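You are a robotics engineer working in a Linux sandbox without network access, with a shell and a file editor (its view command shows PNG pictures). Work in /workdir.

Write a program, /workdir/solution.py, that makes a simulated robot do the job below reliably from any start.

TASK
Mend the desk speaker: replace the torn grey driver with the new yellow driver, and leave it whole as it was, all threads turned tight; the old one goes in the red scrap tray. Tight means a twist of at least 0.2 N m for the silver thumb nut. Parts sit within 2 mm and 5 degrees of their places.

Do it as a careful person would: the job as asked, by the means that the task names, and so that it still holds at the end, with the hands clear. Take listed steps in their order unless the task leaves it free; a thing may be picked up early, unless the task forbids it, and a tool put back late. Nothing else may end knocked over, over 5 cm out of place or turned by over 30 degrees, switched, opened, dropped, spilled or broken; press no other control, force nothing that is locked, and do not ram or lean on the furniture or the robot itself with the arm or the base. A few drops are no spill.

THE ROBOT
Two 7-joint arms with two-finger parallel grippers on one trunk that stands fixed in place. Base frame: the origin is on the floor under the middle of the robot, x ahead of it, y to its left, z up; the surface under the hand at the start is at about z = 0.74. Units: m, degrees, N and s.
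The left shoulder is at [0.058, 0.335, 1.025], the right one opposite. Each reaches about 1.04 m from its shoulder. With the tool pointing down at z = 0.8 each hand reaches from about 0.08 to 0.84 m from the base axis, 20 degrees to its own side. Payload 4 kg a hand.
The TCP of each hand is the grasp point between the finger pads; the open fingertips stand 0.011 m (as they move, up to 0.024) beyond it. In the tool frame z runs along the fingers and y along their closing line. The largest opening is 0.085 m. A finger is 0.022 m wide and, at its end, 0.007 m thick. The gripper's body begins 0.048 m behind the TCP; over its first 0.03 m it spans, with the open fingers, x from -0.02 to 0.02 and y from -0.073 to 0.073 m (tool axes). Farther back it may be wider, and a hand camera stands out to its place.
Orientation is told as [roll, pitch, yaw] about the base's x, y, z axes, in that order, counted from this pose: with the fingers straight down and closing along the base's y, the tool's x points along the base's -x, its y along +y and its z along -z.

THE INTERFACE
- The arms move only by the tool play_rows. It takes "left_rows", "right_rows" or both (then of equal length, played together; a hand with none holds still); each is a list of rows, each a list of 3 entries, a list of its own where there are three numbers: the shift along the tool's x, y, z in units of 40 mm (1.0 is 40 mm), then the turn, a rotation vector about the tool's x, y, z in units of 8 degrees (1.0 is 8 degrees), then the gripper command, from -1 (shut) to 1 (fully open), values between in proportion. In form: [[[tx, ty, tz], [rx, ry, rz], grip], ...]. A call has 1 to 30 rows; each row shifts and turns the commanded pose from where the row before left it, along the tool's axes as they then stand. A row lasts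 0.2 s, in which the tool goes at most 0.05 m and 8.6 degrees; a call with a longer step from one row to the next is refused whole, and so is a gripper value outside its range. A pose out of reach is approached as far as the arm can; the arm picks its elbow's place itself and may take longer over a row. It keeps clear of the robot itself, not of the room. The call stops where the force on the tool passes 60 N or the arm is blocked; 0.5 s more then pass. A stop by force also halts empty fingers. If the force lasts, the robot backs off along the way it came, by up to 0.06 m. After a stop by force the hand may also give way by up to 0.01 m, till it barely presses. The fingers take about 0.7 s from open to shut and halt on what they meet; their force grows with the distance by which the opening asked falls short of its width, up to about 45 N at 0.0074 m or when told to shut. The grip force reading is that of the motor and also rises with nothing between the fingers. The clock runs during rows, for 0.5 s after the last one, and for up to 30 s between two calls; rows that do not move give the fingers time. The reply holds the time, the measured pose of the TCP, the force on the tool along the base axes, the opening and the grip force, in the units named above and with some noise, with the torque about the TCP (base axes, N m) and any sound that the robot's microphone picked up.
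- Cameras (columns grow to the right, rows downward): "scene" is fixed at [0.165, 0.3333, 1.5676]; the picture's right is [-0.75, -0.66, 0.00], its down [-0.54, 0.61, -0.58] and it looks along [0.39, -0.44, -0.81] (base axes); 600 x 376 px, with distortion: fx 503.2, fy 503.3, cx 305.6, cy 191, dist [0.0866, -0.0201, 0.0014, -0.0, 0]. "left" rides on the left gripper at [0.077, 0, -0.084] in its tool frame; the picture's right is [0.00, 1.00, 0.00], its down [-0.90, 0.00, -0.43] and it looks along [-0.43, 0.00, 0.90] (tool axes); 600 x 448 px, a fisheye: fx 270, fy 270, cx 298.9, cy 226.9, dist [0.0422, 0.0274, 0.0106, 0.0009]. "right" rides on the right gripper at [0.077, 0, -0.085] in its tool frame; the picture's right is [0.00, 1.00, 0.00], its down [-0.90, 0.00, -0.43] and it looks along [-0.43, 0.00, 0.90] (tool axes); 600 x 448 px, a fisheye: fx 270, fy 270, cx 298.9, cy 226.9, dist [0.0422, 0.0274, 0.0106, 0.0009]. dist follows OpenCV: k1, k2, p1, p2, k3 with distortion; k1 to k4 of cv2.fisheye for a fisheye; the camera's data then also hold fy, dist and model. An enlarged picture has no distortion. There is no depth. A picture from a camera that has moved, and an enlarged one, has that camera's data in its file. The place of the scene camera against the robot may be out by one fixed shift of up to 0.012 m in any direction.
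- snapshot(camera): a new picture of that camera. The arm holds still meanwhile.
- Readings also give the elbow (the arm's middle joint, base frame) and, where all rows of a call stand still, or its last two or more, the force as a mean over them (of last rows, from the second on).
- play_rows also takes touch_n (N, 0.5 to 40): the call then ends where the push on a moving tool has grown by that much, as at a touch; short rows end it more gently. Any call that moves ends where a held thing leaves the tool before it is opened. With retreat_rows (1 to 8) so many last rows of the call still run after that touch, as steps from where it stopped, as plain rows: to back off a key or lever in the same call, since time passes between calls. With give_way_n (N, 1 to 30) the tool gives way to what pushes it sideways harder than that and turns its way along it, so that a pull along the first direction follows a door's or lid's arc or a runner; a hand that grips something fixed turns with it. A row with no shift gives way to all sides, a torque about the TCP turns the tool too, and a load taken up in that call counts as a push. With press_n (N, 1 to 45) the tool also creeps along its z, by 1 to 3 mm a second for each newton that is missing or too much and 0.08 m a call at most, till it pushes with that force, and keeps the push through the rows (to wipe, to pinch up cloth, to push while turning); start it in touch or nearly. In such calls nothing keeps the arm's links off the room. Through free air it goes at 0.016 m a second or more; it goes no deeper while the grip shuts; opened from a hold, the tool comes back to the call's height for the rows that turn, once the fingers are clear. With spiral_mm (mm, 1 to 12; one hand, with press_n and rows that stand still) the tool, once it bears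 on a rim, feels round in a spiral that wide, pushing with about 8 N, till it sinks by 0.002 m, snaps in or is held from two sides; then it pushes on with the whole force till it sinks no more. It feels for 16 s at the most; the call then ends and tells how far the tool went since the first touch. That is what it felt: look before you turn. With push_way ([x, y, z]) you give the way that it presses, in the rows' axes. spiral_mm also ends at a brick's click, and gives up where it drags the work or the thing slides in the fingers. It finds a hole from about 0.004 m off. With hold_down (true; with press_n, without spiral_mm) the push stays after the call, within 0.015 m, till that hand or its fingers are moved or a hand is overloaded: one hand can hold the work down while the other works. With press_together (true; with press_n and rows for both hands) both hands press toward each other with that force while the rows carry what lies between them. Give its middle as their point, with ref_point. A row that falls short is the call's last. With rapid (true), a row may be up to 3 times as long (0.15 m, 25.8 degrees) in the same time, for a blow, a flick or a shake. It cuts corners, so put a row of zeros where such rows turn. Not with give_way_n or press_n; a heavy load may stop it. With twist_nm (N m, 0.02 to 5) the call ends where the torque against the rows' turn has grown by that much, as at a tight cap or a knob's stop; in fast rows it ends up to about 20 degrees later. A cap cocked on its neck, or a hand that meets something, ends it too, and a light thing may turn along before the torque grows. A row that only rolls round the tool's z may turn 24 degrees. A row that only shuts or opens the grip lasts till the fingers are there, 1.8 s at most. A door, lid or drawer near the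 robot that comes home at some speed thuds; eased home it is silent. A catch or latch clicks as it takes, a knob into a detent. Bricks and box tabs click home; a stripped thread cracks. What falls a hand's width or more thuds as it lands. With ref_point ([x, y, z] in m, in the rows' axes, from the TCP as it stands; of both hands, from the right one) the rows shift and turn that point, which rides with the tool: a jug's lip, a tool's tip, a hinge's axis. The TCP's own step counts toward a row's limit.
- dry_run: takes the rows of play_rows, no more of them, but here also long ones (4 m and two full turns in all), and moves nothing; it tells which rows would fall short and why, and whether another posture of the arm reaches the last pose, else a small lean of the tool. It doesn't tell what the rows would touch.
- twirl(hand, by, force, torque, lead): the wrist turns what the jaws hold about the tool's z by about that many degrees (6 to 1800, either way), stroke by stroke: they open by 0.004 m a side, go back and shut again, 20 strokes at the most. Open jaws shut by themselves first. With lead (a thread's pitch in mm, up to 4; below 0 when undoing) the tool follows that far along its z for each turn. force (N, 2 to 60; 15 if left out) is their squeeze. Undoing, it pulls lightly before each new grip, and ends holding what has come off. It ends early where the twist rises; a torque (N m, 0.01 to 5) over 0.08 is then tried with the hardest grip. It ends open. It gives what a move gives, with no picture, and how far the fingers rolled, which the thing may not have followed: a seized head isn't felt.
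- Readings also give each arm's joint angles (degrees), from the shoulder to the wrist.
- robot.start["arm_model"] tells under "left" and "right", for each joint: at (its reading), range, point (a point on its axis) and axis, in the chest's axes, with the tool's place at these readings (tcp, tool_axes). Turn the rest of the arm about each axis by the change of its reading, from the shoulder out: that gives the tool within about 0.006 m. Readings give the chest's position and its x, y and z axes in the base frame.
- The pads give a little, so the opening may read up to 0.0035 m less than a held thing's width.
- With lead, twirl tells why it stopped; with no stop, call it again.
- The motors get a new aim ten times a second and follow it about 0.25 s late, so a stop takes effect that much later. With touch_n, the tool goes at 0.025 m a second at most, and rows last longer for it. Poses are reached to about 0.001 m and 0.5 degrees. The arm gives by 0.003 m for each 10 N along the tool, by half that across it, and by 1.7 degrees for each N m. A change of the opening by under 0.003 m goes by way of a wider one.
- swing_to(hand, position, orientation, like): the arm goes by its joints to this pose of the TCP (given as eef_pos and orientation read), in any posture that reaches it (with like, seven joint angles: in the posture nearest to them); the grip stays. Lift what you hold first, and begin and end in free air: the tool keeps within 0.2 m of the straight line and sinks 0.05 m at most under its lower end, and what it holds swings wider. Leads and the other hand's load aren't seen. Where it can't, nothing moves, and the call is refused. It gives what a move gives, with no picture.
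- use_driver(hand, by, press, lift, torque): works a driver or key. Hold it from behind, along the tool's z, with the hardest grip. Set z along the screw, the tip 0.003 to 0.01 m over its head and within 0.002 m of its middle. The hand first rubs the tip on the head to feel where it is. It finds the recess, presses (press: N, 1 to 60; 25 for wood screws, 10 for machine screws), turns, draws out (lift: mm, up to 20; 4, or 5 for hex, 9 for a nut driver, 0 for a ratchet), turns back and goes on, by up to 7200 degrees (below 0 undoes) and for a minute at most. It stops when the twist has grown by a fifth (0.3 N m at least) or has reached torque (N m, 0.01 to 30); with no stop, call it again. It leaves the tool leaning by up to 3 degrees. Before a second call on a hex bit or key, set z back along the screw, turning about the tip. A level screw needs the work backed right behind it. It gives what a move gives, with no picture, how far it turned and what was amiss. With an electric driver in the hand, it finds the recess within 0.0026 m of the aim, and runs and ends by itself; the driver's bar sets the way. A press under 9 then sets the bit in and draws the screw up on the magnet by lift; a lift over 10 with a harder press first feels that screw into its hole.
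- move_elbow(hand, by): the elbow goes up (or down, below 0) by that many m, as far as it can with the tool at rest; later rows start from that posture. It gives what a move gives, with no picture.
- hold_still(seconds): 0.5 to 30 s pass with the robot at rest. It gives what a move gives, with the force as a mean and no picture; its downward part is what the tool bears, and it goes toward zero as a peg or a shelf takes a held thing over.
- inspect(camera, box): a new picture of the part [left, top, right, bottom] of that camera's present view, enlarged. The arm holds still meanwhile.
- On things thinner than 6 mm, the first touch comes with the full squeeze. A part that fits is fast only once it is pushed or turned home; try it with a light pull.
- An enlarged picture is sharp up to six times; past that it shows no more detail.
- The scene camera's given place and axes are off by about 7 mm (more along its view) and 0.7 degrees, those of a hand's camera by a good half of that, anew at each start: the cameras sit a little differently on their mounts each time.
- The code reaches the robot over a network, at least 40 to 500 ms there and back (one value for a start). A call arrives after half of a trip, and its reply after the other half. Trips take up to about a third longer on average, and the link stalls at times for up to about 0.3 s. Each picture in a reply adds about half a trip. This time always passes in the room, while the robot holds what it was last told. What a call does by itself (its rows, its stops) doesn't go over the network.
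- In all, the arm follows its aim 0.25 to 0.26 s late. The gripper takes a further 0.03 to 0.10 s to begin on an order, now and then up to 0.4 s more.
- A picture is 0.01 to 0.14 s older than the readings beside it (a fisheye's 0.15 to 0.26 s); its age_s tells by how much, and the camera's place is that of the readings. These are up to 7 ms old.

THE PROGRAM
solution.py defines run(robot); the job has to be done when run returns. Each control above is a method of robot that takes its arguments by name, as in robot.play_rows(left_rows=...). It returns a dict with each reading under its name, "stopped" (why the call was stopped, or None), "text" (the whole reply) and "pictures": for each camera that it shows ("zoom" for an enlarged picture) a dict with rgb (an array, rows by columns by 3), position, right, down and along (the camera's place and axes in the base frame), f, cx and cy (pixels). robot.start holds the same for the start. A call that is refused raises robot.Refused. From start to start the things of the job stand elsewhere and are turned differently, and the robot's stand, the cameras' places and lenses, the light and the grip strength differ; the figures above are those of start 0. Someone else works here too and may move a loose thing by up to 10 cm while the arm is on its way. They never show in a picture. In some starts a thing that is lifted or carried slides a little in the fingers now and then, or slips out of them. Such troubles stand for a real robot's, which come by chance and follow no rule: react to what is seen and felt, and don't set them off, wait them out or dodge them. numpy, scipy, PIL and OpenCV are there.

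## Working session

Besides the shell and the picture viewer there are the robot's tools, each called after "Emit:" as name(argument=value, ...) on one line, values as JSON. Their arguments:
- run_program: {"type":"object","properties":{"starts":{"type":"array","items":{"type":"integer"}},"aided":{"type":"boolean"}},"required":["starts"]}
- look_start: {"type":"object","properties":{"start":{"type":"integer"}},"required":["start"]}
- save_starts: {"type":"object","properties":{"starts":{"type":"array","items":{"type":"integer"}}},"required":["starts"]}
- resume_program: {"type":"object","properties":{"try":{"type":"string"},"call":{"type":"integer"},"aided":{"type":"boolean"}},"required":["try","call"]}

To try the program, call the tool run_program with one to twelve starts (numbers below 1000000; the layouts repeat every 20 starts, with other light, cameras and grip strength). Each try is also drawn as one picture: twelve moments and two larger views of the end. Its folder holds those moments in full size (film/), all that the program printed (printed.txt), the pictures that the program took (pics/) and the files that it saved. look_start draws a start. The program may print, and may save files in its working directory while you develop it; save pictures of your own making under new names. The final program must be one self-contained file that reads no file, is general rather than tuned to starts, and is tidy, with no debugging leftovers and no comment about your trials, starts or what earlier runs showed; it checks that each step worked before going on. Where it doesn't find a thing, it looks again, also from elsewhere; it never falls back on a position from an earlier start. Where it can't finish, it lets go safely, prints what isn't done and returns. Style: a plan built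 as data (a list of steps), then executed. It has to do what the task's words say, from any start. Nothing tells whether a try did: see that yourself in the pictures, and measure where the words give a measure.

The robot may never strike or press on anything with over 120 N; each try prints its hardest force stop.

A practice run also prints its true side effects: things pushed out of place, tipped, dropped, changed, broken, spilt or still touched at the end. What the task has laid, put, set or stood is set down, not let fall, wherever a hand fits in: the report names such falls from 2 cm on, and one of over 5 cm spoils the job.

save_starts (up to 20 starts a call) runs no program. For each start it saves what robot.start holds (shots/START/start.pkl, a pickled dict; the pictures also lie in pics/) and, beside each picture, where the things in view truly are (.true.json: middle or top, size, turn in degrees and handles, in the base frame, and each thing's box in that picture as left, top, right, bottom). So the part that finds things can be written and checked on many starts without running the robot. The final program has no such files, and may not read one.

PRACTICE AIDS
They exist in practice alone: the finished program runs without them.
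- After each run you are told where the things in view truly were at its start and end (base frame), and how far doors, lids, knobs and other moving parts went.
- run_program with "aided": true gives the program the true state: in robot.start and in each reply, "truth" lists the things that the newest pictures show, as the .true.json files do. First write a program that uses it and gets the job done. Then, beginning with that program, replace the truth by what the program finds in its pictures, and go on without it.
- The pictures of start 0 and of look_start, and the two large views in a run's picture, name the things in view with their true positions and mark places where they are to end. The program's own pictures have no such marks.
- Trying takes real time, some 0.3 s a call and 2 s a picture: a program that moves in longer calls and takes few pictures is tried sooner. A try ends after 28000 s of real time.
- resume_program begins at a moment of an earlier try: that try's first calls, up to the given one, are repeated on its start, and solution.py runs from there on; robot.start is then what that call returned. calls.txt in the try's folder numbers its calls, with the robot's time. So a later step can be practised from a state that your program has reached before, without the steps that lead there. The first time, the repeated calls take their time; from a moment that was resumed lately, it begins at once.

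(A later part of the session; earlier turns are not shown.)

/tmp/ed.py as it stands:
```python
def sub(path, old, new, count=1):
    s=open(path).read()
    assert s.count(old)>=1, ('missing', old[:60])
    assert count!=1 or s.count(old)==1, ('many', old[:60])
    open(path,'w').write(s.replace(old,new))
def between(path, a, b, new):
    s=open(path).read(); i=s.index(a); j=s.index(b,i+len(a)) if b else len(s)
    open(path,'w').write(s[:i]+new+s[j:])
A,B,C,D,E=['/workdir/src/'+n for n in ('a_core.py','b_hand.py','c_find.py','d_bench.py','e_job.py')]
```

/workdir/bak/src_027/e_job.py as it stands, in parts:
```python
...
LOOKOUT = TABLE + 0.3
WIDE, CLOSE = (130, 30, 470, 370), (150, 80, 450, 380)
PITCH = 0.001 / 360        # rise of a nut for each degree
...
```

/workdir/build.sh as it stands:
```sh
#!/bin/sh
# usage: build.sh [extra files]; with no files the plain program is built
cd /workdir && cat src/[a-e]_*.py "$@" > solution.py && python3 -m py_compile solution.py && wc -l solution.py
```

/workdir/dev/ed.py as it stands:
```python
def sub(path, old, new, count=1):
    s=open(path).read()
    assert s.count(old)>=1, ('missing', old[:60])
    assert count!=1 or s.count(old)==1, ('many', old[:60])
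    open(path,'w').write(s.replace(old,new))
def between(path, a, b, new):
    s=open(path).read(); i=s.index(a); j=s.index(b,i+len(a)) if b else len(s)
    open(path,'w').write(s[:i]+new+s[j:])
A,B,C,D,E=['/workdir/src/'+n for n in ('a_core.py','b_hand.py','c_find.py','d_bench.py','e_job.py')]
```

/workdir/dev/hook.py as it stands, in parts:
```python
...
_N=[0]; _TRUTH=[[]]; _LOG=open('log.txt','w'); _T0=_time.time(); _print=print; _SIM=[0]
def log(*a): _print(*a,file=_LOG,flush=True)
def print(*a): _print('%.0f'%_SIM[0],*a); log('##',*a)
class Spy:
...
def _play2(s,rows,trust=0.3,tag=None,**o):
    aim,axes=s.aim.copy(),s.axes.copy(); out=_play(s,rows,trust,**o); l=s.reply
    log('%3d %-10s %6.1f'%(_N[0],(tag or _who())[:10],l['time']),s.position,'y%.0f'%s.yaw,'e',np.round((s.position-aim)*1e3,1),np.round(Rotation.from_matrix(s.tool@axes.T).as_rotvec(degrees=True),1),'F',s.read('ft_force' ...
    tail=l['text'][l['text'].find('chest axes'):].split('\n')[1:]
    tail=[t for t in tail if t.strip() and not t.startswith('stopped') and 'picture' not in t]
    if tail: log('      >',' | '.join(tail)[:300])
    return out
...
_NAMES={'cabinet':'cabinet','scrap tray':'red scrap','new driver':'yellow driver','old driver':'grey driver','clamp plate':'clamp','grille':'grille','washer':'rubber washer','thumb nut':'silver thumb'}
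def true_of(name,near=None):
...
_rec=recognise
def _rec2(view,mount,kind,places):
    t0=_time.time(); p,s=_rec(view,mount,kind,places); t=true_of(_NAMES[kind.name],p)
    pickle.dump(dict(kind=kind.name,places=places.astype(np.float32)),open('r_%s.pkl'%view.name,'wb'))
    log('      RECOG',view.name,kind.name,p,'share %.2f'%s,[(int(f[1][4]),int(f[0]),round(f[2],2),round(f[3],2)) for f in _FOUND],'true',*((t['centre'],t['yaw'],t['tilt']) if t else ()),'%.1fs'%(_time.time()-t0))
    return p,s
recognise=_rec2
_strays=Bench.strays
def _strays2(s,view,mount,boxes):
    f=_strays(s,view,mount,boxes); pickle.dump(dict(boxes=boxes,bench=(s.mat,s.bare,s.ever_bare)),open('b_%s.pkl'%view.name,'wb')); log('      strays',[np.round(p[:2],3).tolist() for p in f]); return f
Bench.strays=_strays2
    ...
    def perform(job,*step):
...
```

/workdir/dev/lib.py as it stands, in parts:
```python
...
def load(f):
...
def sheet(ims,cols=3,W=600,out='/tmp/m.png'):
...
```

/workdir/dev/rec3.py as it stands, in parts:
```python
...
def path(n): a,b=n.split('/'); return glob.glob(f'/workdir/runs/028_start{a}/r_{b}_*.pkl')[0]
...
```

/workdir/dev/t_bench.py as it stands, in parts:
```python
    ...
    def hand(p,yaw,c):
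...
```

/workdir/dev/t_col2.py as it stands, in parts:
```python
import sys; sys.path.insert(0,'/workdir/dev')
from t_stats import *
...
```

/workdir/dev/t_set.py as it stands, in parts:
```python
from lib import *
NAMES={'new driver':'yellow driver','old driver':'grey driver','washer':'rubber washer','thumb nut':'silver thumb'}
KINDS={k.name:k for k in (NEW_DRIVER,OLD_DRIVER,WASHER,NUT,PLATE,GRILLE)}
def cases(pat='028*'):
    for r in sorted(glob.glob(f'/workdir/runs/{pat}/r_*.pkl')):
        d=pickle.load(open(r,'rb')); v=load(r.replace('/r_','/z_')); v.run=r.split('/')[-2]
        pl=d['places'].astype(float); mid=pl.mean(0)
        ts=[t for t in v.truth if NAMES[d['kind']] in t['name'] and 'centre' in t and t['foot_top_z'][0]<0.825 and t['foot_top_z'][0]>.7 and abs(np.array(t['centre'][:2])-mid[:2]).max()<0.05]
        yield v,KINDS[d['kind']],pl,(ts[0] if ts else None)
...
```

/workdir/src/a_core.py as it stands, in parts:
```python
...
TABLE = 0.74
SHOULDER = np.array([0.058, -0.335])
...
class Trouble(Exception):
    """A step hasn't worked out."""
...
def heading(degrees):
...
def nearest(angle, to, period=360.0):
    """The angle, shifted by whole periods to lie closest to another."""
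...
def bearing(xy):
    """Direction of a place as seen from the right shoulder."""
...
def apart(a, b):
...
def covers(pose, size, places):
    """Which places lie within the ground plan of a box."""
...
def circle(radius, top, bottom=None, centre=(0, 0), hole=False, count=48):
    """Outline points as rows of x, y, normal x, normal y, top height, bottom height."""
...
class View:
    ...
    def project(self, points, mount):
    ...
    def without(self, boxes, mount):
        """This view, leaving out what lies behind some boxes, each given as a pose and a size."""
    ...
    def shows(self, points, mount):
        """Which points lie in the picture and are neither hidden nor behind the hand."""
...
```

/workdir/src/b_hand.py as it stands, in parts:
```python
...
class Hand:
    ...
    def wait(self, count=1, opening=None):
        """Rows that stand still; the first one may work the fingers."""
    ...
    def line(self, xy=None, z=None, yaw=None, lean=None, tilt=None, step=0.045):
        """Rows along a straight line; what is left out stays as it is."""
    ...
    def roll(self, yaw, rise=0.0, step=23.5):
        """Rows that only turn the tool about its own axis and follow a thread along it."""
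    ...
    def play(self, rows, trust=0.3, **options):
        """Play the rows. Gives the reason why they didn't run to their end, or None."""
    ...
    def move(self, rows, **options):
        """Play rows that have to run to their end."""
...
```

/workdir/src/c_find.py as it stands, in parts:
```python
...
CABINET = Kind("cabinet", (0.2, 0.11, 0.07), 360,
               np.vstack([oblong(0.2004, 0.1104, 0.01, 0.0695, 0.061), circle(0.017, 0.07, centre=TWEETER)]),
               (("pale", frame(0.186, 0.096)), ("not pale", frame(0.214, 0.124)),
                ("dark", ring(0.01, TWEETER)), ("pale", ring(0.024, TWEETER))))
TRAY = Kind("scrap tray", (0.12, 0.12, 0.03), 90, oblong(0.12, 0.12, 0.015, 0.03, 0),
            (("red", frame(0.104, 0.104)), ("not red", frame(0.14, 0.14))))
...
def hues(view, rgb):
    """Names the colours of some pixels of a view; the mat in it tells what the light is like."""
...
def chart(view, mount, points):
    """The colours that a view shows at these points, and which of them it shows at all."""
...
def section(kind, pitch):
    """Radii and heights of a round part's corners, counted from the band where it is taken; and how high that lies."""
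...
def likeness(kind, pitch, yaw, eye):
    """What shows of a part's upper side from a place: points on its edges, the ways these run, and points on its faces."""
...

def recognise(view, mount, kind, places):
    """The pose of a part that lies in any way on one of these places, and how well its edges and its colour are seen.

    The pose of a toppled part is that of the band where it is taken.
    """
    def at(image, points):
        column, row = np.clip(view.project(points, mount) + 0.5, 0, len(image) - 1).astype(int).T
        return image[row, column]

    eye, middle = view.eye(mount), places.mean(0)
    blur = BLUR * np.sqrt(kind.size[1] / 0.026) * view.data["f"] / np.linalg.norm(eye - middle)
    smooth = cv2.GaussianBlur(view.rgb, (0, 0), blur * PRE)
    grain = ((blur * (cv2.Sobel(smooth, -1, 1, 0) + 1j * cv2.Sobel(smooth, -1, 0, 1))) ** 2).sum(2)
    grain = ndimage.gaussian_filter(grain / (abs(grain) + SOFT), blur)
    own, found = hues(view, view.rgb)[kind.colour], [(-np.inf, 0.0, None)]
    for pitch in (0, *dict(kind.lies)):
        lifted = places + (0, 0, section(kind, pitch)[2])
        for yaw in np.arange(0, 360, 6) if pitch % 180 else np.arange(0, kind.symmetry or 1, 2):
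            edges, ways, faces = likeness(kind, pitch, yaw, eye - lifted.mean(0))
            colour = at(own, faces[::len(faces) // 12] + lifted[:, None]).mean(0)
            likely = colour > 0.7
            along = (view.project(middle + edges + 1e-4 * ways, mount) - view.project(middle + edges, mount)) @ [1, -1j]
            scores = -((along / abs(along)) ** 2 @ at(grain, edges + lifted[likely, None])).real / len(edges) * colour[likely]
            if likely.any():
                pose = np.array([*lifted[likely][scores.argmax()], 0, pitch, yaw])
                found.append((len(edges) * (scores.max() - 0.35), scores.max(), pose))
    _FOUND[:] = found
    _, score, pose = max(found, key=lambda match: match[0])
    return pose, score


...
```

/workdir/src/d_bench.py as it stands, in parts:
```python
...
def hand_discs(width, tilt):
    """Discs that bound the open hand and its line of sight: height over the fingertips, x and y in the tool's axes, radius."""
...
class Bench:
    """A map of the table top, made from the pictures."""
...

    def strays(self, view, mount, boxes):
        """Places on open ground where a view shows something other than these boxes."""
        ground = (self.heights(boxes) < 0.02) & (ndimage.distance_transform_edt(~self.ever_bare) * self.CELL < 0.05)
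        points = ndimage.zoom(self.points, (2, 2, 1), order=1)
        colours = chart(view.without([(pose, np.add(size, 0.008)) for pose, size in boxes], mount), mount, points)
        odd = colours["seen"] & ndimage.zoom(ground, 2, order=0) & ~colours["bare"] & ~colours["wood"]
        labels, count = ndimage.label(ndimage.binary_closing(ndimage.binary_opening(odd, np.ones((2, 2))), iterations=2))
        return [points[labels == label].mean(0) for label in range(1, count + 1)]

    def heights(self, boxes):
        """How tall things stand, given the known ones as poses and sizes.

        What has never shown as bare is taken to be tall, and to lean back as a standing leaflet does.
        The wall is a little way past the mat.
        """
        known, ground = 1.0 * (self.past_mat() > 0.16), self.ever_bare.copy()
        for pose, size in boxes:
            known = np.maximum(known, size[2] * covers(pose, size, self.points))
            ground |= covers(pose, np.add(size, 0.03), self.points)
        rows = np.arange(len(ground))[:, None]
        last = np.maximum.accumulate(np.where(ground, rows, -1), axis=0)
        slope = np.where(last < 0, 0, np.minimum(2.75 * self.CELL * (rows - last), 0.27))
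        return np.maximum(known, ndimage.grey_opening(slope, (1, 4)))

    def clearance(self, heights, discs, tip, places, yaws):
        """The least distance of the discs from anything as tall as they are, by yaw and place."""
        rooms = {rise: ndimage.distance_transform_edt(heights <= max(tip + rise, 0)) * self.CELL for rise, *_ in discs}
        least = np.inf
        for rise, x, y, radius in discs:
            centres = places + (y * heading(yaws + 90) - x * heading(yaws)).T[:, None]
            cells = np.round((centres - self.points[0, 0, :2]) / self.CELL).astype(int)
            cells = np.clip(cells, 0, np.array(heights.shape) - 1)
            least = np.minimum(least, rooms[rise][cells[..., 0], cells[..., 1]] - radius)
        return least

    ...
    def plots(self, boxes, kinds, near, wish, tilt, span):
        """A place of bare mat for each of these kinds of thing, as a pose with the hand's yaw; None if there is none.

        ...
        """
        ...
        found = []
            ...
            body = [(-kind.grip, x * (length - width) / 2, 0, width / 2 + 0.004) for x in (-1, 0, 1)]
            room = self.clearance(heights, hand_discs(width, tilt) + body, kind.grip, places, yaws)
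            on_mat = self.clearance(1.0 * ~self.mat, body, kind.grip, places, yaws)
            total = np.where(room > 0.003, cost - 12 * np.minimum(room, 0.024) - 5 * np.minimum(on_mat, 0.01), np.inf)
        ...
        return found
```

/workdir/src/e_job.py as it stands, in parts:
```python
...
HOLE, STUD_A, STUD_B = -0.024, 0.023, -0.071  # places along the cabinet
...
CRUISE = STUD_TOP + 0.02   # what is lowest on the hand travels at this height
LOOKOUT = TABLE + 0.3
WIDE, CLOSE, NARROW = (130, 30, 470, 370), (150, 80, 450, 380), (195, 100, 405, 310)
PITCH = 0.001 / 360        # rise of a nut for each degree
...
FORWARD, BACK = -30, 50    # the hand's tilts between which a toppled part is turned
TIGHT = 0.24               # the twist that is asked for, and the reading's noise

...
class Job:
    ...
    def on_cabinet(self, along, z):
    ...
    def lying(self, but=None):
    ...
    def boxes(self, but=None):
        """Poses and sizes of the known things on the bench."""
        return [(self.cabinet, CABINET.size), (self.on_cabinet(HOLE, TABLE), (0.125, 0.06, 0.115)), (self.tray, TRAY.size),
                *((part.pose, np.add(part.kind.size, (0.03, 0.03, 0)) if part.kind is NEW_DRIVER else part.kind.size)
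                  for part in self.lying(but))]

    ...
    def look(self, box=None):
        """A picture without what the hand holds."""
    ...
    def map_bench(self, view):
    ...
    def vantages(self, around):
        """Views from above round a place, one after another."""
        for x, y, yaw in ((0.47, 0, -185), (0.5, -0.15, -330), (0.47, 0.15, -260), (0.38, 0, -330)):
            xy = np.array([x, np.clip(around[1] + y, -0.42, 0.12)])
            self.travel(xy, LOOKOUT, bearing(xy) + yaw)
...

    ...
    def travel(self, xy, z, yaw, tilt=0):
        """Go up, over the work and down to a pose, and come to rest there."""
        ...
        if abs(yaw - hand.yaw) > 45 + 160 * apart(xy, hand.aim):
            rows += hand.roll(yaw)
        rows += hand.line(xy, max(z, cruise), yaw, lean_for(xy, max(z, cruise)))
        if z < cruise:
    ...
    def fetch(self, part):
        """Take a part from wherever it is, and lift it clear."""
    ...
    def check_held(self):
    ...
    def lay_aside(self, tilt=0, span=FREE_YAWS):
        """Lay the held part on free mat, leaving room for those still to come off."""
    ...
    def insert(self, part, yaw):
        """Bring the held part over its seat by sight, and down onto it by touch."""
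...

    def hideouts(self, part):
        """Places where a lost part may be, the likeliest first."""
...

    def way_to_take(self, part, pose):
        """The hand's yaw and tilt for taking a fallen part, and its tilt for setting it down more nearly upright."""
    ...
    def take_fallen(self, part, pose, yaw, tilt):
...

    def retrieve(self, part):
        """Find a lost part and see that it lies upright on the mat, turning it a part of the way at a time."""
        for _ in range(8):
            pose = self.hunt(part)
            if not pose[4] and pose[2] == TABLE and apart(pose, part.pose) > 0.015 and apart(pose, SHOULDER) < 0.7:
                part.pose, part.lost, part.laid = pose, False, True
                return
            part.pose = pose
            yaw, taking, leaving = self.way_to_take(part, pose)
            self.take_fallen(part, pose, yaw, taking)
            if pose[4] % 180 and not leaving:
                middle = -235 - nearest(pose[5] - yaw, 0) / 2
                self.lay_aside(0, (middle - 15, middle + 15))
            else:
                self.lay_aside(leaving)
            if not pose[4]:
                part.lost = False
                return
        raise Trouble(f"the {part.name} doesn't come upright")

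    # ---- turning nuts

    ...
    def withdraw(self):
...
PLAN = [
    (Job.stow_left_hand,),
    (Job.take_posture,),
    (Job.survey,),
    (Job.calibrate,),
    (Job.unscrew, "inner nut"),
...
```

```bash
cd /workdir; cat > /tmp/e2.py <<'E'
import sys; sys.path.insert(0,'/workdir/dev')
from ed import *
between(C,'def recognise(',None,'''def recognise(view, mount, kind, places):
    """How well the edges and the colour of a part are seen that lies in any way on one of these places; and its pose.

    The pose of a toppled part is that of the band where it is taken.
    """
    def at(image, points):
        column, row = np.clip(view.project(points, mount) + 0.5, 0, np.array(image.shape[::-1]) - 1).astype(int).T
        return image[row, column]

    eye, middle = view.eye(mount), places.mean(0)
    blur = 0.0006 * view.data["f"] / np.linalg.norm(eye - middle)
    grain = ((blur * (cv2.Sobel(view.rgb, -1, 1, 0) + 1j * cv2.Sobel(view.rgb, -1, 0, 1))) ** 2).sum(2)
    grain = ndimage.gaussian_filter(grain / (abs(grain) + 200), blur)
    own, found = hues(view, view.rgb)[kind.colour], [(-np.inf, 0.0, None)]
    for pitch in (0, *dict(kind.lies)):
        lifted = places + (0, 0, section(kind, pitch)[2])
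        for yaw in np.arange(0, 360, 6) if pitch % 180 else np.arange(0, kind.symmetry or 1, 1.5):
            edges, ways, faces = likeness(kind, pitch, yaw, eye - lifted.mean(0))
            colour = at(own, faces[::len(faces) // 12 + 1] + lifted[:, None]).mean(0) if len(faces) else np.zeros(len(places))
            likely = colour > 0.7
            if likely.any():
                along = (view.project(middle + edges + 1e-4 * ways, mount) - view.project(middle + edges, mount)) @ [1, -1j]
                scores = -((along / abs(along)) ** 2 @ at(grain, edges + lifted[likely, None])).real * colour[likely] / len(edges)
                pose = np.array([*lifted[likely][scores.argmax()], 0, pitch, yaw])
                found.append((len(edges) * (scores.max() - 0.35), scores.max(), pose))
    return max(found, key=lambda match: match[0])[1:]
''')
between(D,'    def strays(','    def heights(','''    def open_ground(self, boxes):
        """Where the map has shown bare ground, or a low one of these boxes, or the rim of a tall one."""
        ground = self.ever_bare.copy()
        for pose, size in boxes:
            ground |= covers(pose, np.add(size, 0.04), self.points)
        return ndimage.binary_closing(ground, iterations=4)

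    def cells(self, places):
        """The map's indices of some places."""
        cells = np.round((places[..., :2] - self.points[0, 0, :2]) / self.CELL).astype(int)
        return tuple(np.moveaxis(np.clip(cells, 0, np.array(self.mat.shape) - 1), -1, 0))

    def strays(self, view, mount, boxes):
        """Places on open ground where a view shows something other than these boxes."""
        points = ndimage.zoom(self.points, (2, 2, 1), order=1)
        colours = chart(view.without([(pose, np.add(size, 0.008)) for pose, size in boxes], mount), mount, points)
        ground = ndimage.binary_erosion(self.open_ground(boxes))[self.cells(points)]
        odd = colours["seen"] & ground & ~colours["bare"] & ~colours["wood"]
        labels, count = ndimage.label(ndimage.binary_closing(ndimage.binary_opening(odd, np.ones((2, 2))), iterations=2))
        return [points[labels == label].mean(0) for label in range(1, count + 1)]

''')
sub(D,'''            cells = np.round((centres - self.points[0, 0, :2]) / self.CELL).astype(int)
            cells = np.clip(cells, 0, np.array(heights.shape) - 1)
            least = np.minimum(least, rooms[rise][cells[..., 0], cells[..., 1]] - radius)
''','''            least = np.minimum(least, rooms[rise][self.cells(centres)] - radius)
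''')
sub(D,'''            room = self.clearance(heights, hand_discs(width, tilt) + body, kind.grip, places, yaws)
''','''            discs = {*hand_discs(width, 0), *hand_discs(width, tilt), *body}
            room = self.clearance(heights, discs, kind.grip, places, yaws)
''')
sub(E,'''        return [(self.cabinet, CABINET.size), (self.on_cabinet(HOLE, TABLE), (0.125, 0.06, 0.115)), (self.tray, TRAY.size),
''','''        return [(self.cabinet, CABINET.size), (self.on_cabinet(HOLE, TABLE), (0.125, 0.06, 0.091)), (self.tray, TRAY.size),
                *((self.on_cabinet(stud, TABLE), (0.026, 0.026, 0.115)) for stud in (STUD_A, STUD_B)),
''')
sub(E,'''        for x, y, yaw in ((0.47, 0, -185), (0.5, -0.15, -330), (0.47, 0.15, -260), (0.38, 0, -330)):
''','''        for x, y, yaw in ((0.47, 0, -185), (0.5, -0.15, -330), (0.47, 0.15, -260), (0.38, 0, -330), (0.4, -0.12, -250),
                          (0.5, 0.1, -185), (0.36, 0.08, -300), (0.5, -0.1, -185)):
''')
sub(E,'''            rows += hand.roll(yaw)
''','''            rows += hand.roll(yaw + bearing(hand.aim) - bearing(xy))
''')
between(E,'    def hideouts(','    def way_to_take(','''    def hideouts(self, part, view):
        """Places where a lost part may be: what a view shows on open ground, and the things that it may lie on."""
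        strays = sorted(self.bench.strays(view, self.mount, self.boxes()), key=lambda place: apart(place, part.pose))
        flats = [other.pose for other in self.lying() if other.kind.symmetry]
        places = [part.pose, *strays[:5], self.tray, self.on_cabinet(0.05, TABLE), self.on_cabinet(-0.05, TABLE), *flats]
        return [place for place in places if apart(place, part.pose) < 0.35]

    def resting_places(self, part, around, reach):
        """A grid round a place, at the heights at which a part would come to rest there."""
        steps = np.arange(-reach, reach, 0.0015)
        places = np.stack(np.meshgrid(around[0] + steps, around[1] + steps, TABLE), -1).reshape(-1, 3)
        free = self.bench.open_ground(self.boxes())[self.bench.cells(places)]
        free &= ~covers(self.tray, (0.126, 0.126), places) | covers(self.tray, (0.1, 0.1), places)
        others = [(self.seat(other) if other.fitted else other.pose, other.kind)
                  for other in self.parts.values() if other is not part]
        for pose, size in [(self.cabinet, CABINET.size), (self.tray, (0.12, 0.12, 0.004)),
                           *((pose, kind.size) for pose, kind in others if kind.symmetry)]:
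            places[covers(pose, size, places), 2] = pose[2] + size[2]
        for pose, kind in others:
            free &= ~covers(pose, np.multiply(kind.size, 0.8 * bool(kind.profile)), places)
        seat = self.seat(part)[:3]
        return np.vstack([places[free], *[seat] * (abs(seat - around[:3])[:2].max() < reach)])

    def examine(self, part, view, around, reach):
        """Enlarge a place in a view. Gives how well a lost part is seen there, and its pose."""
        places = self.resting_places(part, around, reach)
        places = places[view.shows(places, self.mount)]
        if not len(places):
            return 0.0, None
        corners = np.array([(x, y, z) for x in (-0.6, 0.6) for y in (-0.6, 0.6) for z in (0, 1)])
        pixels = view.project(places[:, None] + corners * (part.kind.size[0], part.kind.size[0], part.width), self.mount)
        box = np.clip([pixels.min((0, 1)), pixels.max((0, 1))], 0, view.rgb.shape[1::-1])
        return recognise(self.look(box.astype(int).ravel().tolist()), self.mount, part.kind, places)

    def hunt(self, part):
        """Look from one vantage after another until two of them show a lost part in the same pose."""
        self.hand.opening, sightings = 0.085, []
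        for view in self.vantages(part.pose):
            self.map_bench(view)
            for _, earlier in sorted(sightings, key=lambda sighting: -sighting[0])[:3]:
                score, pose = self.examine(part, view, earlier, 0.015)
                if score > LIKE and pose[4] == earlier[4] and np.linalg.norm((pose - earlier)[:3]) < 0.004:
                    return pose
            for place in self.hideouts(part, view):
                score, pose = self.examine(part, view, place, 0.054)
                if score > LIKE and all(apart(pose, earlier) > 0.003 or pose[4] != earlier[4] for _, earlier in sightings):
                    sightings.append((score, pose))
        raise Trouble(f"the {part.name} can't be found")

''')
between(E,'    def retrieve(','    # ---- turning nuts','''    def retrieve(self, part):
        """Find a lost part and lay it upright on the mat, turning it a part of the way at a time."""
        for _ in range(8):
            pose = self.hunt(part)
            if not pose[4] and np.linalg.norm((pose - self.seat(part))[:3]) < 0.003:
                part.fitted, part.lost, part.pose = True, False, None
                return
            yaw, taking, leaving = self.way_to_take(part, pose)
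            self.take_fallen(part, pose, yaw, taking)
            if pose[4] % 180 and not leaving:
                middle = -235 - nearest(pose[5] - yaw, 0) / 2
                self.lay_aside(0, (middle - 15, middle + 15))
            else:
                self.lay_aside(leaving)
            if not pose[4]:
                part.lost = False
                return
        raise Trouble(f"the {part.name} doesn't come upright")

''')
sub(E,'''TIGHT = 0.24 ''','''LIKE = 0.5                 # the score from which a fallen part counts as seen
TIGHT = 0.24 ''')
sub(E,'WIDE, CLOSE, NARROW = (130, 30, 470, 370), (150, 80, 450, 380), (195, 100, 405, 310)','WIDE, CLOSE = (130, 30, 470, 370), (150, 80, 450, 380)')
H='/workdir/dev/hook.py'
between(H,'def _rec2(','recognise=_rec2','''def _rec2(view,mount,kind,places):
    t0=_time.time(); s,p=_rec(view,mount,kind,places); t=true_of(_NAMES[kind.name],places.mean(0) if p is None else p)
    pickle.dump(dict(kind=kind.name,places=places.astype(np.float32)),open('r_%s.pkl'%view.name,'wb'))
    near=t and abs(np.array(t['centre'][:2])-places.mean(0)[:2]).max()<np.ptp(places[:,:2],axis=0).max()/2
    log('      RECOG',view.name,kind.name,'%.2f'%s,p if s>.4 else '',*(('TRUE',t['centre'],t['yaw'],t['tilt']) if near else ()),'%.1fs'%(_time.time()-t0))
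    return s,p
''')
sub(H,"tail=[t for t in tail if t.strip() and","tail=[t for t in tail if t.strip() and 'stops so far' not in t and")
E
python3 /tmp/e2.py; sed -n '/def way_to_take/,/def retrieve/p' src/e_job.py | head -5; cd dev; cat > t_stray.py <<'E'
from lib import *
from t_set import NAMES
for b in sorted(glob.glob('/workdir/runs/028*/b_*.pkl'))[::3]:
    d=pickle.load(open(b,'rb')); v=load(b.replace('/b_','/z_')); B=Bench(); B.mat,B.bare,B.ever_bare=d['bench']
    s=B.strays(v,v.extra['mount'],d['boxes']); name=v.extra['step'].split()[-1]
    ts=[t for t in v.truth if {'driver':'yellow driver','nut':'silver thumb','washer':'rubber washer'}[name] in t['name'] and .7<t['foot_top_z'][0]<.8]
    print(b.split('/')[-2][9:],v.name[:3],name,len(s),[(t['tilt'],round(min([apart(p,t['centre']) for p in s]+[1])*1e3)) for t in ts],end=' | ')
E
python3 t_stray.py
```

```text
    def way_to_take(self, part, pose):
        """The hand's yaw and tilt for taking a fallen part, and its tilt for setting it down more nearly upright."""
        yaws = nearest(pose[5], bearing(pose) + FREE_YAWS[0], 5) + np.arange(0, 206, 5)
        askew = np.round(abs(nearest(yaws - pose[5], 0)))
        if pose[4] == UPSIDE_DOWN:
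0 027 driver 8 [(180, 1)] | 0 075 driver 9 [(180, 8)] | 0 128 driver 7 [(180, 5)] | 0 181 driver 8 [(180, 3)] | 0 234 driver 6 [(180, 1)] | 0 282 driver 11 [(180, 7)] | 0 393 nut 10 [(0, 5)] | 0 443 nut 2 [(0, 5)] | 0 488 nut 10 [(0, 73)] | 0 532 nut 5 [(0, 6)] | 0 577 nut 1 [(0, 5)] | 0 639 washer 6 [(90, 206)] | 0 676 washer 4 [(90, 69)] | 0 721 washer 2 [(90, 68)] | 0 767 washer 7 [(90, 73)] | 12 060 driver 2 [(180, 5)] | 12 104 driver 6 [(180, 1)] | 12 157 driver 7 [(180, 4)] | 12 205 driver 6 [(180, 1)] | 12 245 driver 3 [(180, 6)] | 12 344 nut 8 [(90, 12)] | 12 395 nut 4 [(90, 10)] | 12 448 nut 6 [(90, 177)] | 12 499 nut 10 [(90, 14)] | 12 545 nut 6 [(90, 3)] | 12 627 washer 6 [] | 12 676 washer 7 [] | 17 028 driver 21 [(180, 15)] | 17 074 driver 7 [(180, 1)] | 17 127 driver 4 [(180, 15)] | 17 178 driver 19 [(180, 2)] | 17 229 driver 17 [(180, 15)] | 17 275 driver 8 [(180, 0)] | 17 328 driver 4 [(180, 15)] | 17 432 nut 8 [(180, 6)] | 17 472 nut 15 [(90, 4)] | 17 520 nut 8 [(90, 5)] | 17 573 nut 3 [(90, 6)] | 17 626 nut 11 [(90, 8)] | 17 679 nut 15 [(90, 4)] | 17 757 washer 8 [] | 17 790 washer 11 [] | 5 053 driver 8 [(180, 2)] | 5 099 driver 10 [(180, 11)] | 5 204 nut 9 [(180, 131)] | 5 255 nut 6 [(180, 124)] | 5 308 nut 10 [(180, 129)] | 5 346 nut 10 [(180, 136)] | 5 397 nut 5 [(180, 126)] | 5 444 nut 9 [(180, 140)] | 
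```

```bash
cd /workdir/dev; cat > t_stray2.py <<'E'
from lib import *
ims=[]
for n in sys.argv[1:]:
    b=glob.glob('/workdir/runs/%s/b_%s_*.pkl'%tuple(n.split('/')))[0]
    d=pickle.load(open(b,'rb')); v=load(b.replace('/b_','/z_')); B=Bench(); B.mat,B.bare,B.ever_bare=d['bench']; m=v.extra['mount']
    s=B.strays(v,m,d['boxes']); im=v.data['rgb'].copy()
    g=B.open_ground(d['boxes']); edge=B.points[g&~ndimage.binary_erosion(g)]
    for p in v.project(edge,m): cv2.circle(im,tuple(p.astype(int).tolist()),0,(255,255,0),-1)
    for p in s: cv2.circle(im,tuple(v.project(p,m).astype(int).tolist()),6,(0,255,0),1)
    for t in v.truth:
        if 'centre' in t and t.get('tilt'): cv2.circle(im,tuple(v.project(np.array(t['centre']),m).astype(int).tolist()),14,(255,0,255),1); print(n,t['name'],t['centre'],t['tilt'])
    ims.append(im)
sheet(ims,cols=2,W=800)
E
python3 t_stray2.py 028_start17/028 028_start5/204 028_start17/178 028_start0/676
```

```text
028_start17/028 new yellow driver [0.355, -0.269, 0.758] 180
028_start5/204 new yellow driver [0.537, 0.074, 0.758] 180
028_start5/204 silver thumb nut [0.473, -0.029, 0.747] 180
028_start17/178 new yellow driver [0.355, -0.269, 0.758] 180
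028_start0/676 new yellow driver [0.55, -0.301, 0.758] 180
028_start0/676 red rubber washer [0.497, -0.343, 0.749] 90
```

View /tmp/m.png

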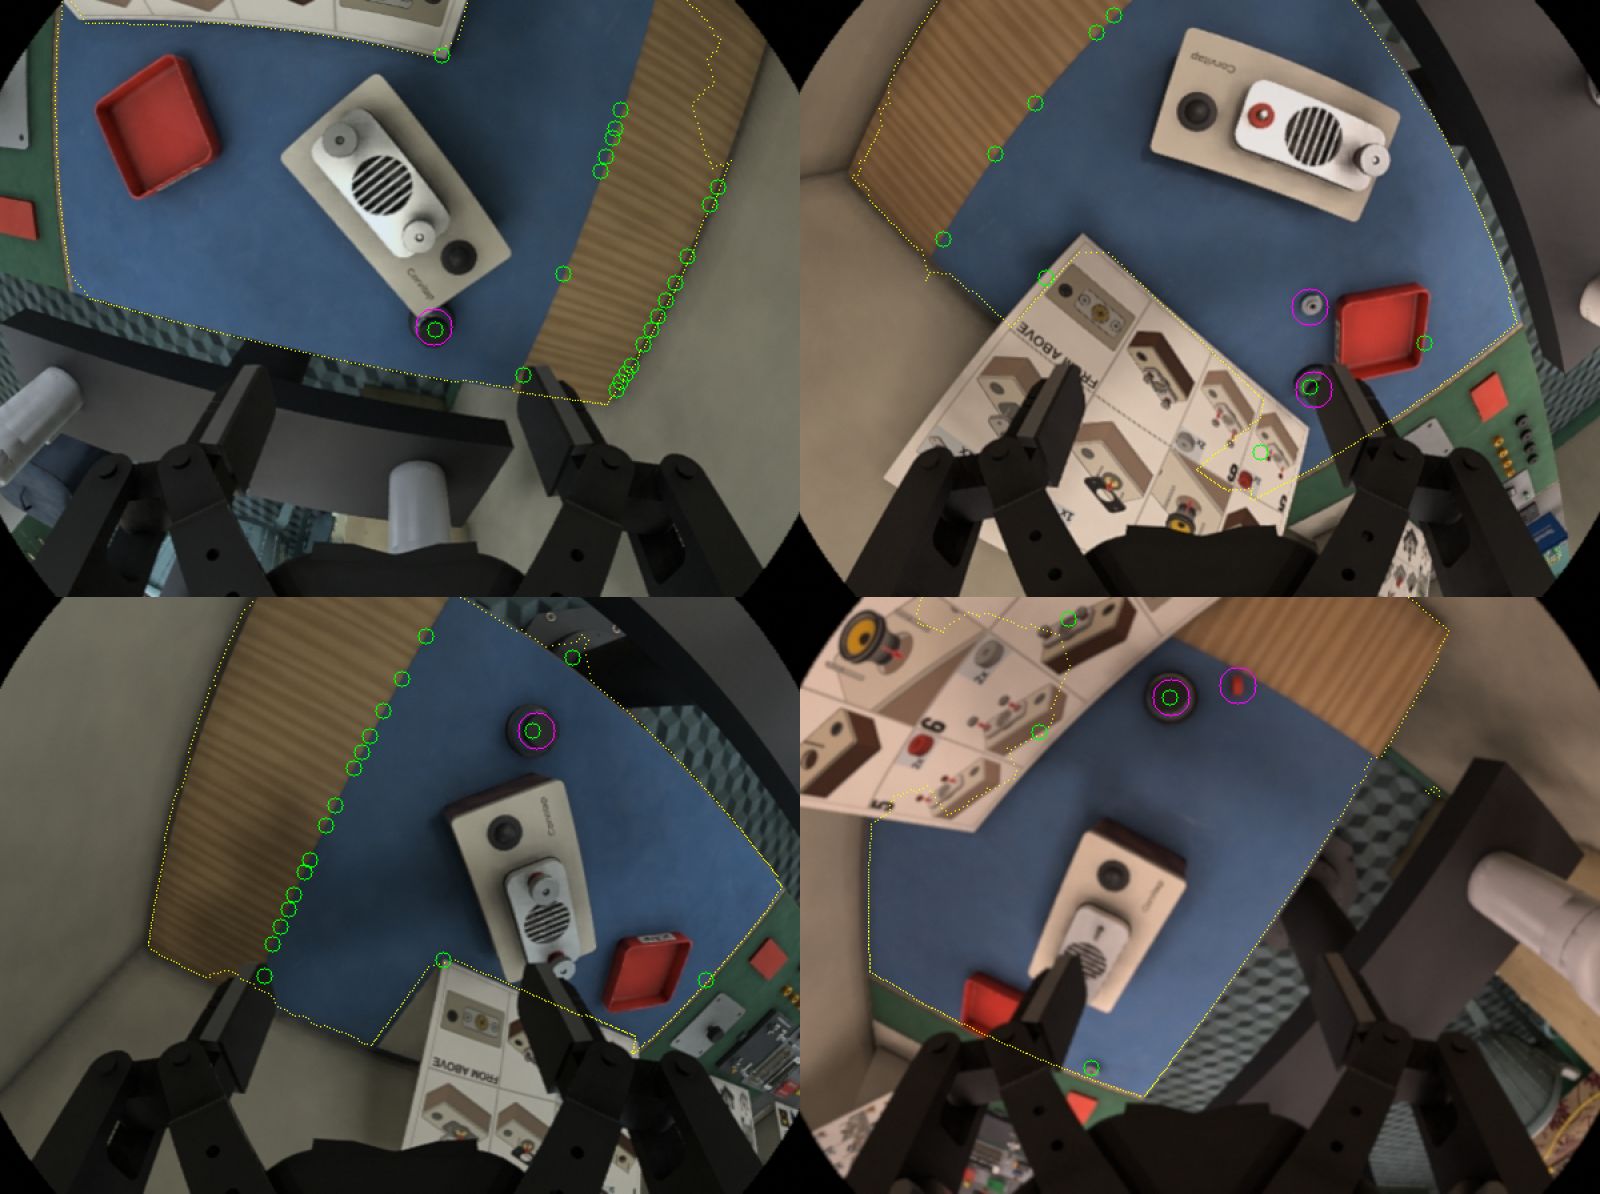

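```bash
cd /workdir; cat > /tmp/e3.py <<'E'
import sys; sys.path.insert(0,'/workdir/dev')
from ed import *
between(D,'    def strays(','    def heights(','''    def strays(self, view, mount, boxes, colour):
        """Places on open ground where a view shows a patch of some colour that isn't one of these boxes."""
        points = ndimage.zoom(self.points, (2, 2, 1), order=1)
        colours = chart(view.without([(pose, np.add(size, 0.004)) for pose, size in boxes], mount), mount, points)
        patches = colours["seen"] & colours[colour] & self.open_ground(boxes)[self.cells(points)]
        labels, count = ndimage.label(ndimage.gaussian_filter(1.0 * patches, 2) > 0.42)
        return [points[labels == label].mean(0) for label in range(1, count + 1)]

''')
sub(E,'''        strays = sorted(self.bench.strays(view, self.mount, self.boxes()), key=lambda place: apart(place, part.pose))
''','''        strays = self.bench.strays(view, self.mount, self.boxes(), part.kind.colour)
        strays.sort(key=lambda place: apart(place, part.pose))
''')
H='/workdir/dev/hook.py'
sub(H,"def _strays2(s,view,mount,boxes):\n    f=_strays(s,view,mount,boxes)","def _strays2(s,view,mount,boxes,c):\n    f=_strays(s,view,mount,boxes,c)")
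E
python3 /tmp/e3.py; cd dev; sed -i "s/s=B.strays(v,v.extra\['mount'\],d\['boxes'\]); name=v.extra\['step'\].split()\[-1\]/name=v.extra['step'].split()[-1]; s=B.strays(v,v.extra['mount'],d['boxes'][:3],'red' if name=='washer' else 'grey')/" t_stray.py; python3 t_stray.py
```

```text
0 027 driver 6 [(180, 1)] | 0 075 driver 16 [(180, 8)] | 0 128 driver 10 [(180, 5)] | 0 181 driver 14 [(180, 3)] | 0 234 driver 14 [(180, 1)] | 0 282 driver 15 [(180, 7)] | 0 393 nut 17 [(0, 5)] | 0 443 nut 2 [(0, 5)] | 0 488 nut 10 [(0, 71)] | 0 532 nut 5 [(0, 5)] | 0 577 nut 1 [(0, 5)] | 0 639 washer 1 [(90, 3)] | 0 676 washer 1 [(90, 2)] | 0 721 washer 1 [(90, 3)] | 0 767 washer 1 [(90, 5)] | 12 060 driver 2 [(180, 5)] | 12 104 driver 5 [(180, 7)] | 12 157 driver 7 [(180, 4)] | 12 205 driver 6 [(180, 3)] | 12 245 driver 2 [(180, 5)] | 12 344 nut 8 [(90, 10)] | 12 395 nut 3 [(90, 9)] | 12 448 nut 5 [(90, 181)] | 12 499 nut 8 [(90, 11)] | 12 545 nut 3 [(90, 3)] | 12 627 washer 1 [] | 12 676 washer 1 [] | 17 028 driver 4 [(180, 16)] | 17 074 driver 9 [(180, 1)] | 17 127 driver 5 [(180, 17)] | 17 178 driver 10 [(180, 10)] | 17 229 driver 5 [(180, 16)] | 17 275 driver 9 [(180, 0)] | 17 328 driver 5 [(180, 14)] | 17 432 nut 11 [(180, 6)] | 17 472 nut 8 [(90, 4)] | 17 520 nut 10 [(90, 5)] | 17 573 nut 3 [(90, 7)] | 17 626 nut 10 [(90, 8)] | 17 679 nut 7 [(90, 5)] | 17 757 washer 1 [] | 17 790 washer 1 [] | 5 053 driver 9 [(180, 2)] | 5 099 driver 9 [(180, 10)] | 5 204 nut 12 [(180, 4)] | 5 255 nut 17 [(180, 2)] | 5 308 nut 8 [(180, 5)] | 5 346 nut 12 [(180, 5)] | 5 397 nut 5 [(180, 1)] | 5 444 nut 12 [(180, 9)] | 
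```

```bash
cd /workdir/dev; sed -i "s/s=B.strays(v,m,d\['boxes'\])/s=B.strays(v,m,d['boxes'][:3],'grey')/" t_stray2.py; python3 t_stray2.py 028_start0/075 028_start5/255 028_start17/178 028_start0/393 >/dev/null
```

```text
(no output)
```

View /tmp/m.png

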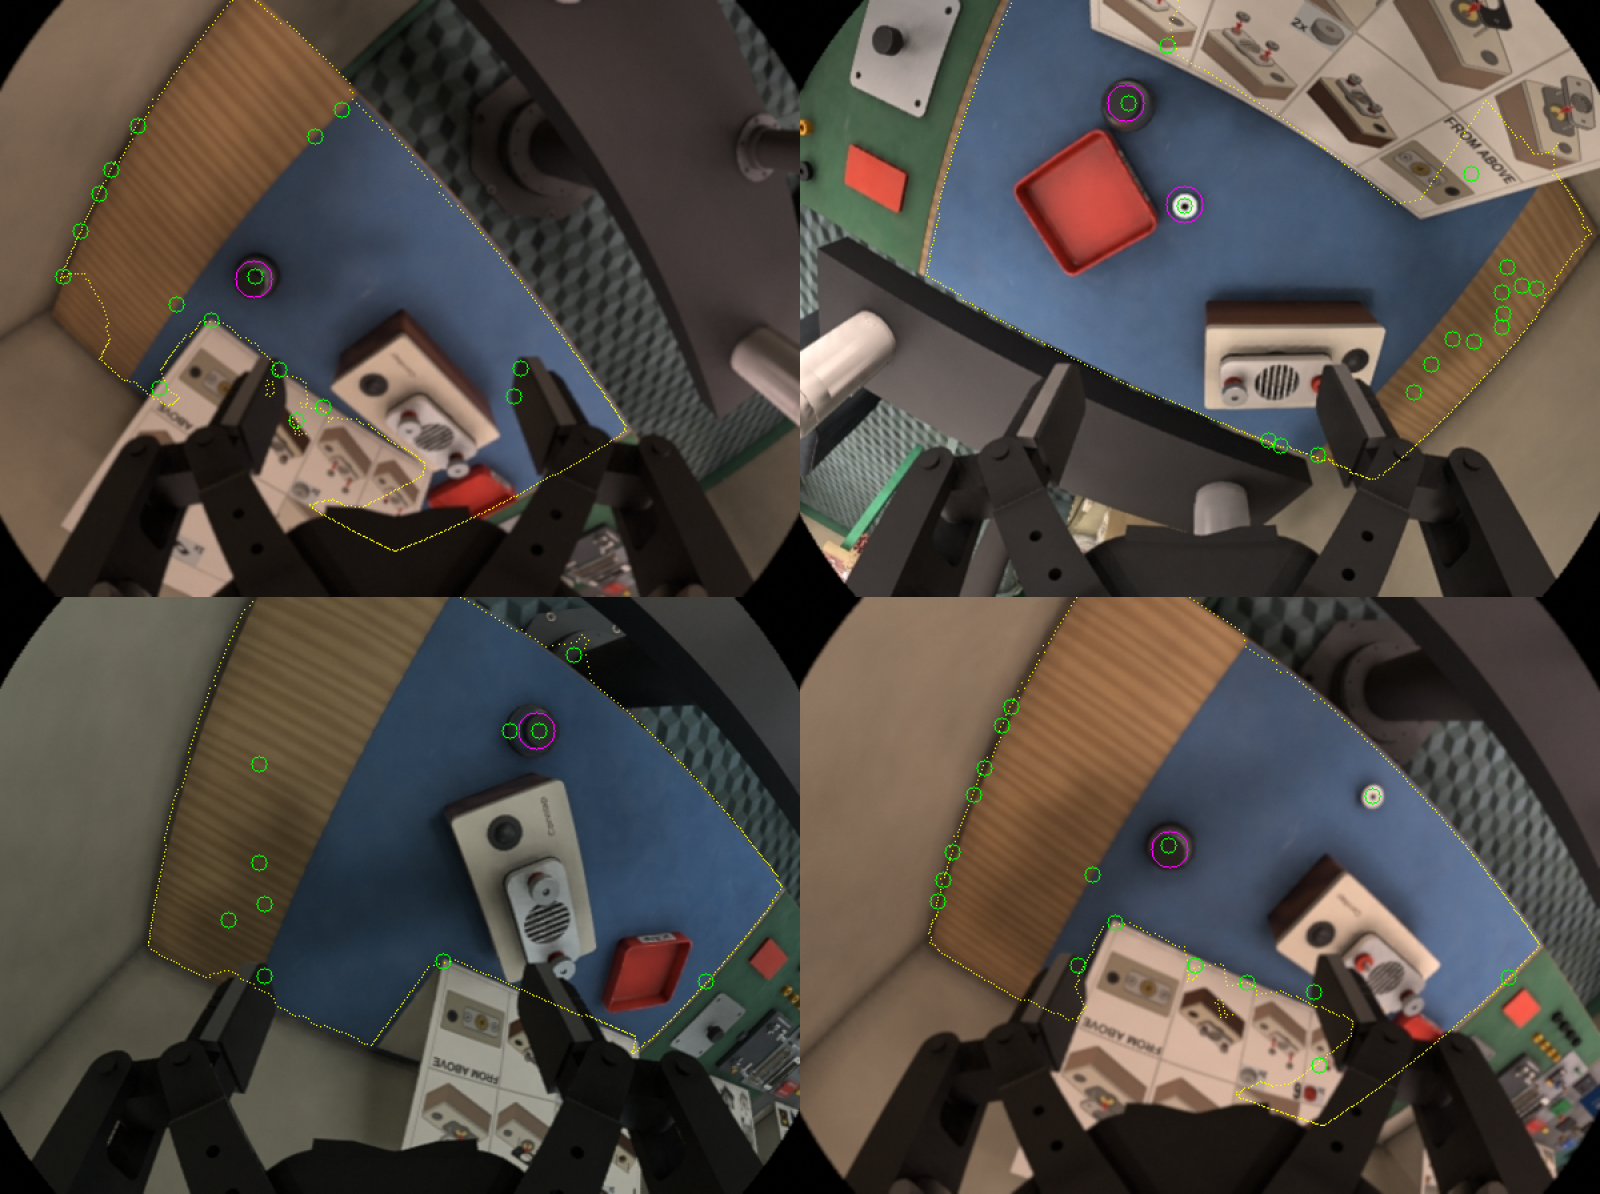

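```bash
cd /workdir; cat > /tmp/e4.py <<'E'
import sys; sys.path.insert(0,'/workdir/dev')
from ed import *
sub(D,'''        patches = colours["seen"] & colours[colour] & self.open_ground(boxes)[self.cells(points)]
''','''        ground = ndimage.binary_erosion(self.open_ground(boxes), iterations=2)[self.cells(points)]
        patches = ground & colours["seen"] & colours[colour] & ~colours["wood"]
''')
sub(E,'*strays[:5]','*strays[:6]')
E
python3 /tmp/e4.py; cd dev; python3 t_stray.py
cat > lab.py <<'E'


def drop(job,part,rng,over_cabinet=0.0):
    h=job.hand
    job.fetch(part)
    if rng.random()<over_cabinet: xy=job.on_cabinet(rng.uniform(-.09,.09),0)[:2]+rng.normal(0,.02,2); tilt=0
    else:
        ok=job.bench.bare&job.bench.mat
        free=job.bench.points[ok&(ndimage.distance_transform_edt(ok)>8)][:,:2]
        free=free[(np.linalg.norm(free-SHOULDER,axis=1)<.6)&(np.linalg.norm(free-SHOULDER,axis=1)>.34)&(free[:,0]<.5)&(free[:,0]>.34)&(np.linalg.norm(free-job.cabinet[:2],axis=1)<.27)]
        xy=free[rng.integers(len(free))]; tilt=rng.choice(TILTS)
    d=heading(rng.uniform(0,360))*0.008
    job.travel(xy-d,CRUISE+part.drop,bearing(xy)-270)
    h.move(h.line(tilt=tilt)); h.opening=part.width+0.02
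    h.play(h.line(xy+d,step=0.008)+h.wait(2)); h.play(h.wait(1,0)+h.wait(8))
    job.check_held()
TILTS=[-20,0,0,20]
def lab(job,name,rounds,rng,over=0.0):
    part=job.parts[name]
    for k in range(rounds):
        state=[0]
        def dropped(job,part):
            if not state[0]: state[0]=1; drop(job,part,rng,over)
        t=_SIM[0]; ok=perform(job,dropped,name)
        job.travel(job.hand.aim,CRUISE+.05,job.hand.yaw); job.look()
        tr=true_of(_NAMES[part.kind.name],job.seat(part) if part.pose is None else part.pose)
        print('LAB',name,'ok' if ok else 'FAILED','%.0fs'%(_SIM[0]-t),_SEEN,part.pose is not None and np.round(part.pose[:2],3),tr and (tr['centre'],tr['tilt'])); _SEEN.clear()
        if not ok: raise SystemExit
_SEEN=[]; _hunt=Job.hunt
def _hunt2(s,part):
    n=_N[0]; p=_hunt(s,part); t=true_of(_NAMES[part.kind.name],p)
    _SEEN.append('%d/%s z%.0f'%(p[4],t and t['tilt'],(p[2]-TABLE)*1e3)); log('      FOUND',p,t and (t['centre'],t['tilt']),'calls',_N[0]-n); return p
Job.hunt=_hunt2
E
cat > exp029.py <<'E'
ATTEMPTS=3
def run(robot):
    job=Job(robot); rng=np.random.default_rng(int(abs(robot.start['right_eef_pos'][1])*1e4))
    for step in PLAN[:4]: perform(job,*step)
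    try:
        lab(job,'new driver',2,rng)
        perform(job,*PLAN[4]); lab(job,'inner nut',3,rng)
        perform(job,*PLAN[6]); lab(job,'inner washer',2,rng)
    except SystemExit: pass
    job.withdraw()
E
cd ..; ./build.sh dev/hook.py dev/lab.py dev/exp029.py
```

```text
0 027 driver 3 [(180, 1)] | 0 075 driver 7 [(180, 8)] | 0 128 driver 6 [(180, 5)] | 0 181 driver 7 [(180, 3)] | 0 234 driver 7 [(180, 1)] | 0 282 driver 9 [(180, 7)] | 0 393 nut 11 [(0, 5)] | 0 443 nut 3 [(0, 5)] | 0 488 nut 7 [(0, 71)] | 0 532 nut 5 [(0, 5)] | 0 577 nut 1 [(0, 5)] | 0 639 washer 1 [(90, 2)] | 0 676 washer 1 [(90, 3)] | 0 721 washer 1 [(90, 3)] | 0 767 washer 1 [(90, 6)] | 12 060 driver 2 [(180, 5)] | 12 104 driver 4 [(180, 7)] | 12 157 driver 6 [(180, 4)] | 12 205 driver 7 [(180, 3)] | 12 245 driver 5 [(180, 5)] | 12 344 nut 6 [(90, 10)] | 12 395 nut 2 [(90, 9)] | 12 448 nut 5 [(90, 181)] | 12 499 nut 7 [(90, 11)] | 12 545 nut 2 [(90, 3)] | 12 627 washer 1 [] | 12 676 washer 1 [] | 17 028 driver 2 [(180, 16)] | 17 074 driver 3 [(180, 1)] | 17 127 driver 1 [(180, 17)] | 17 178 driver 4 [(180, 10)] | 17 229 driver 3 [(180, 16)] | 17 275 driver 4 [(180, 0)] | 17 328 driver 2 [(180, 14)] | 17 432 nut 6 [(180, 6)] | 17 472 nut 7 [(90, 4)] | 17 520 nut 5 [(90, 5)] | 17 573 nut 3 [(90, 7)] | 17 626 nut 6 [(90, 8)] | 17 679 nut 7 [(90, 5)] | 17 757 washer 1 [] | 17 790 washer 1 [] | 5 053 driver 6 [(180, 2)] | 5 099 driver 5 [(180, 10)] | 5 204 nut 5 [(180, 4)] | 5 255 nut 6 [(180, 2)] | 5 308 nut 8 [(180, 5)] | 5 346 nut 6 [(180, 5)] | 5 397 nut 4 [(180, 1)] | 5 444 nut 5 [(180, 9)] | 1440 solution.py
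```

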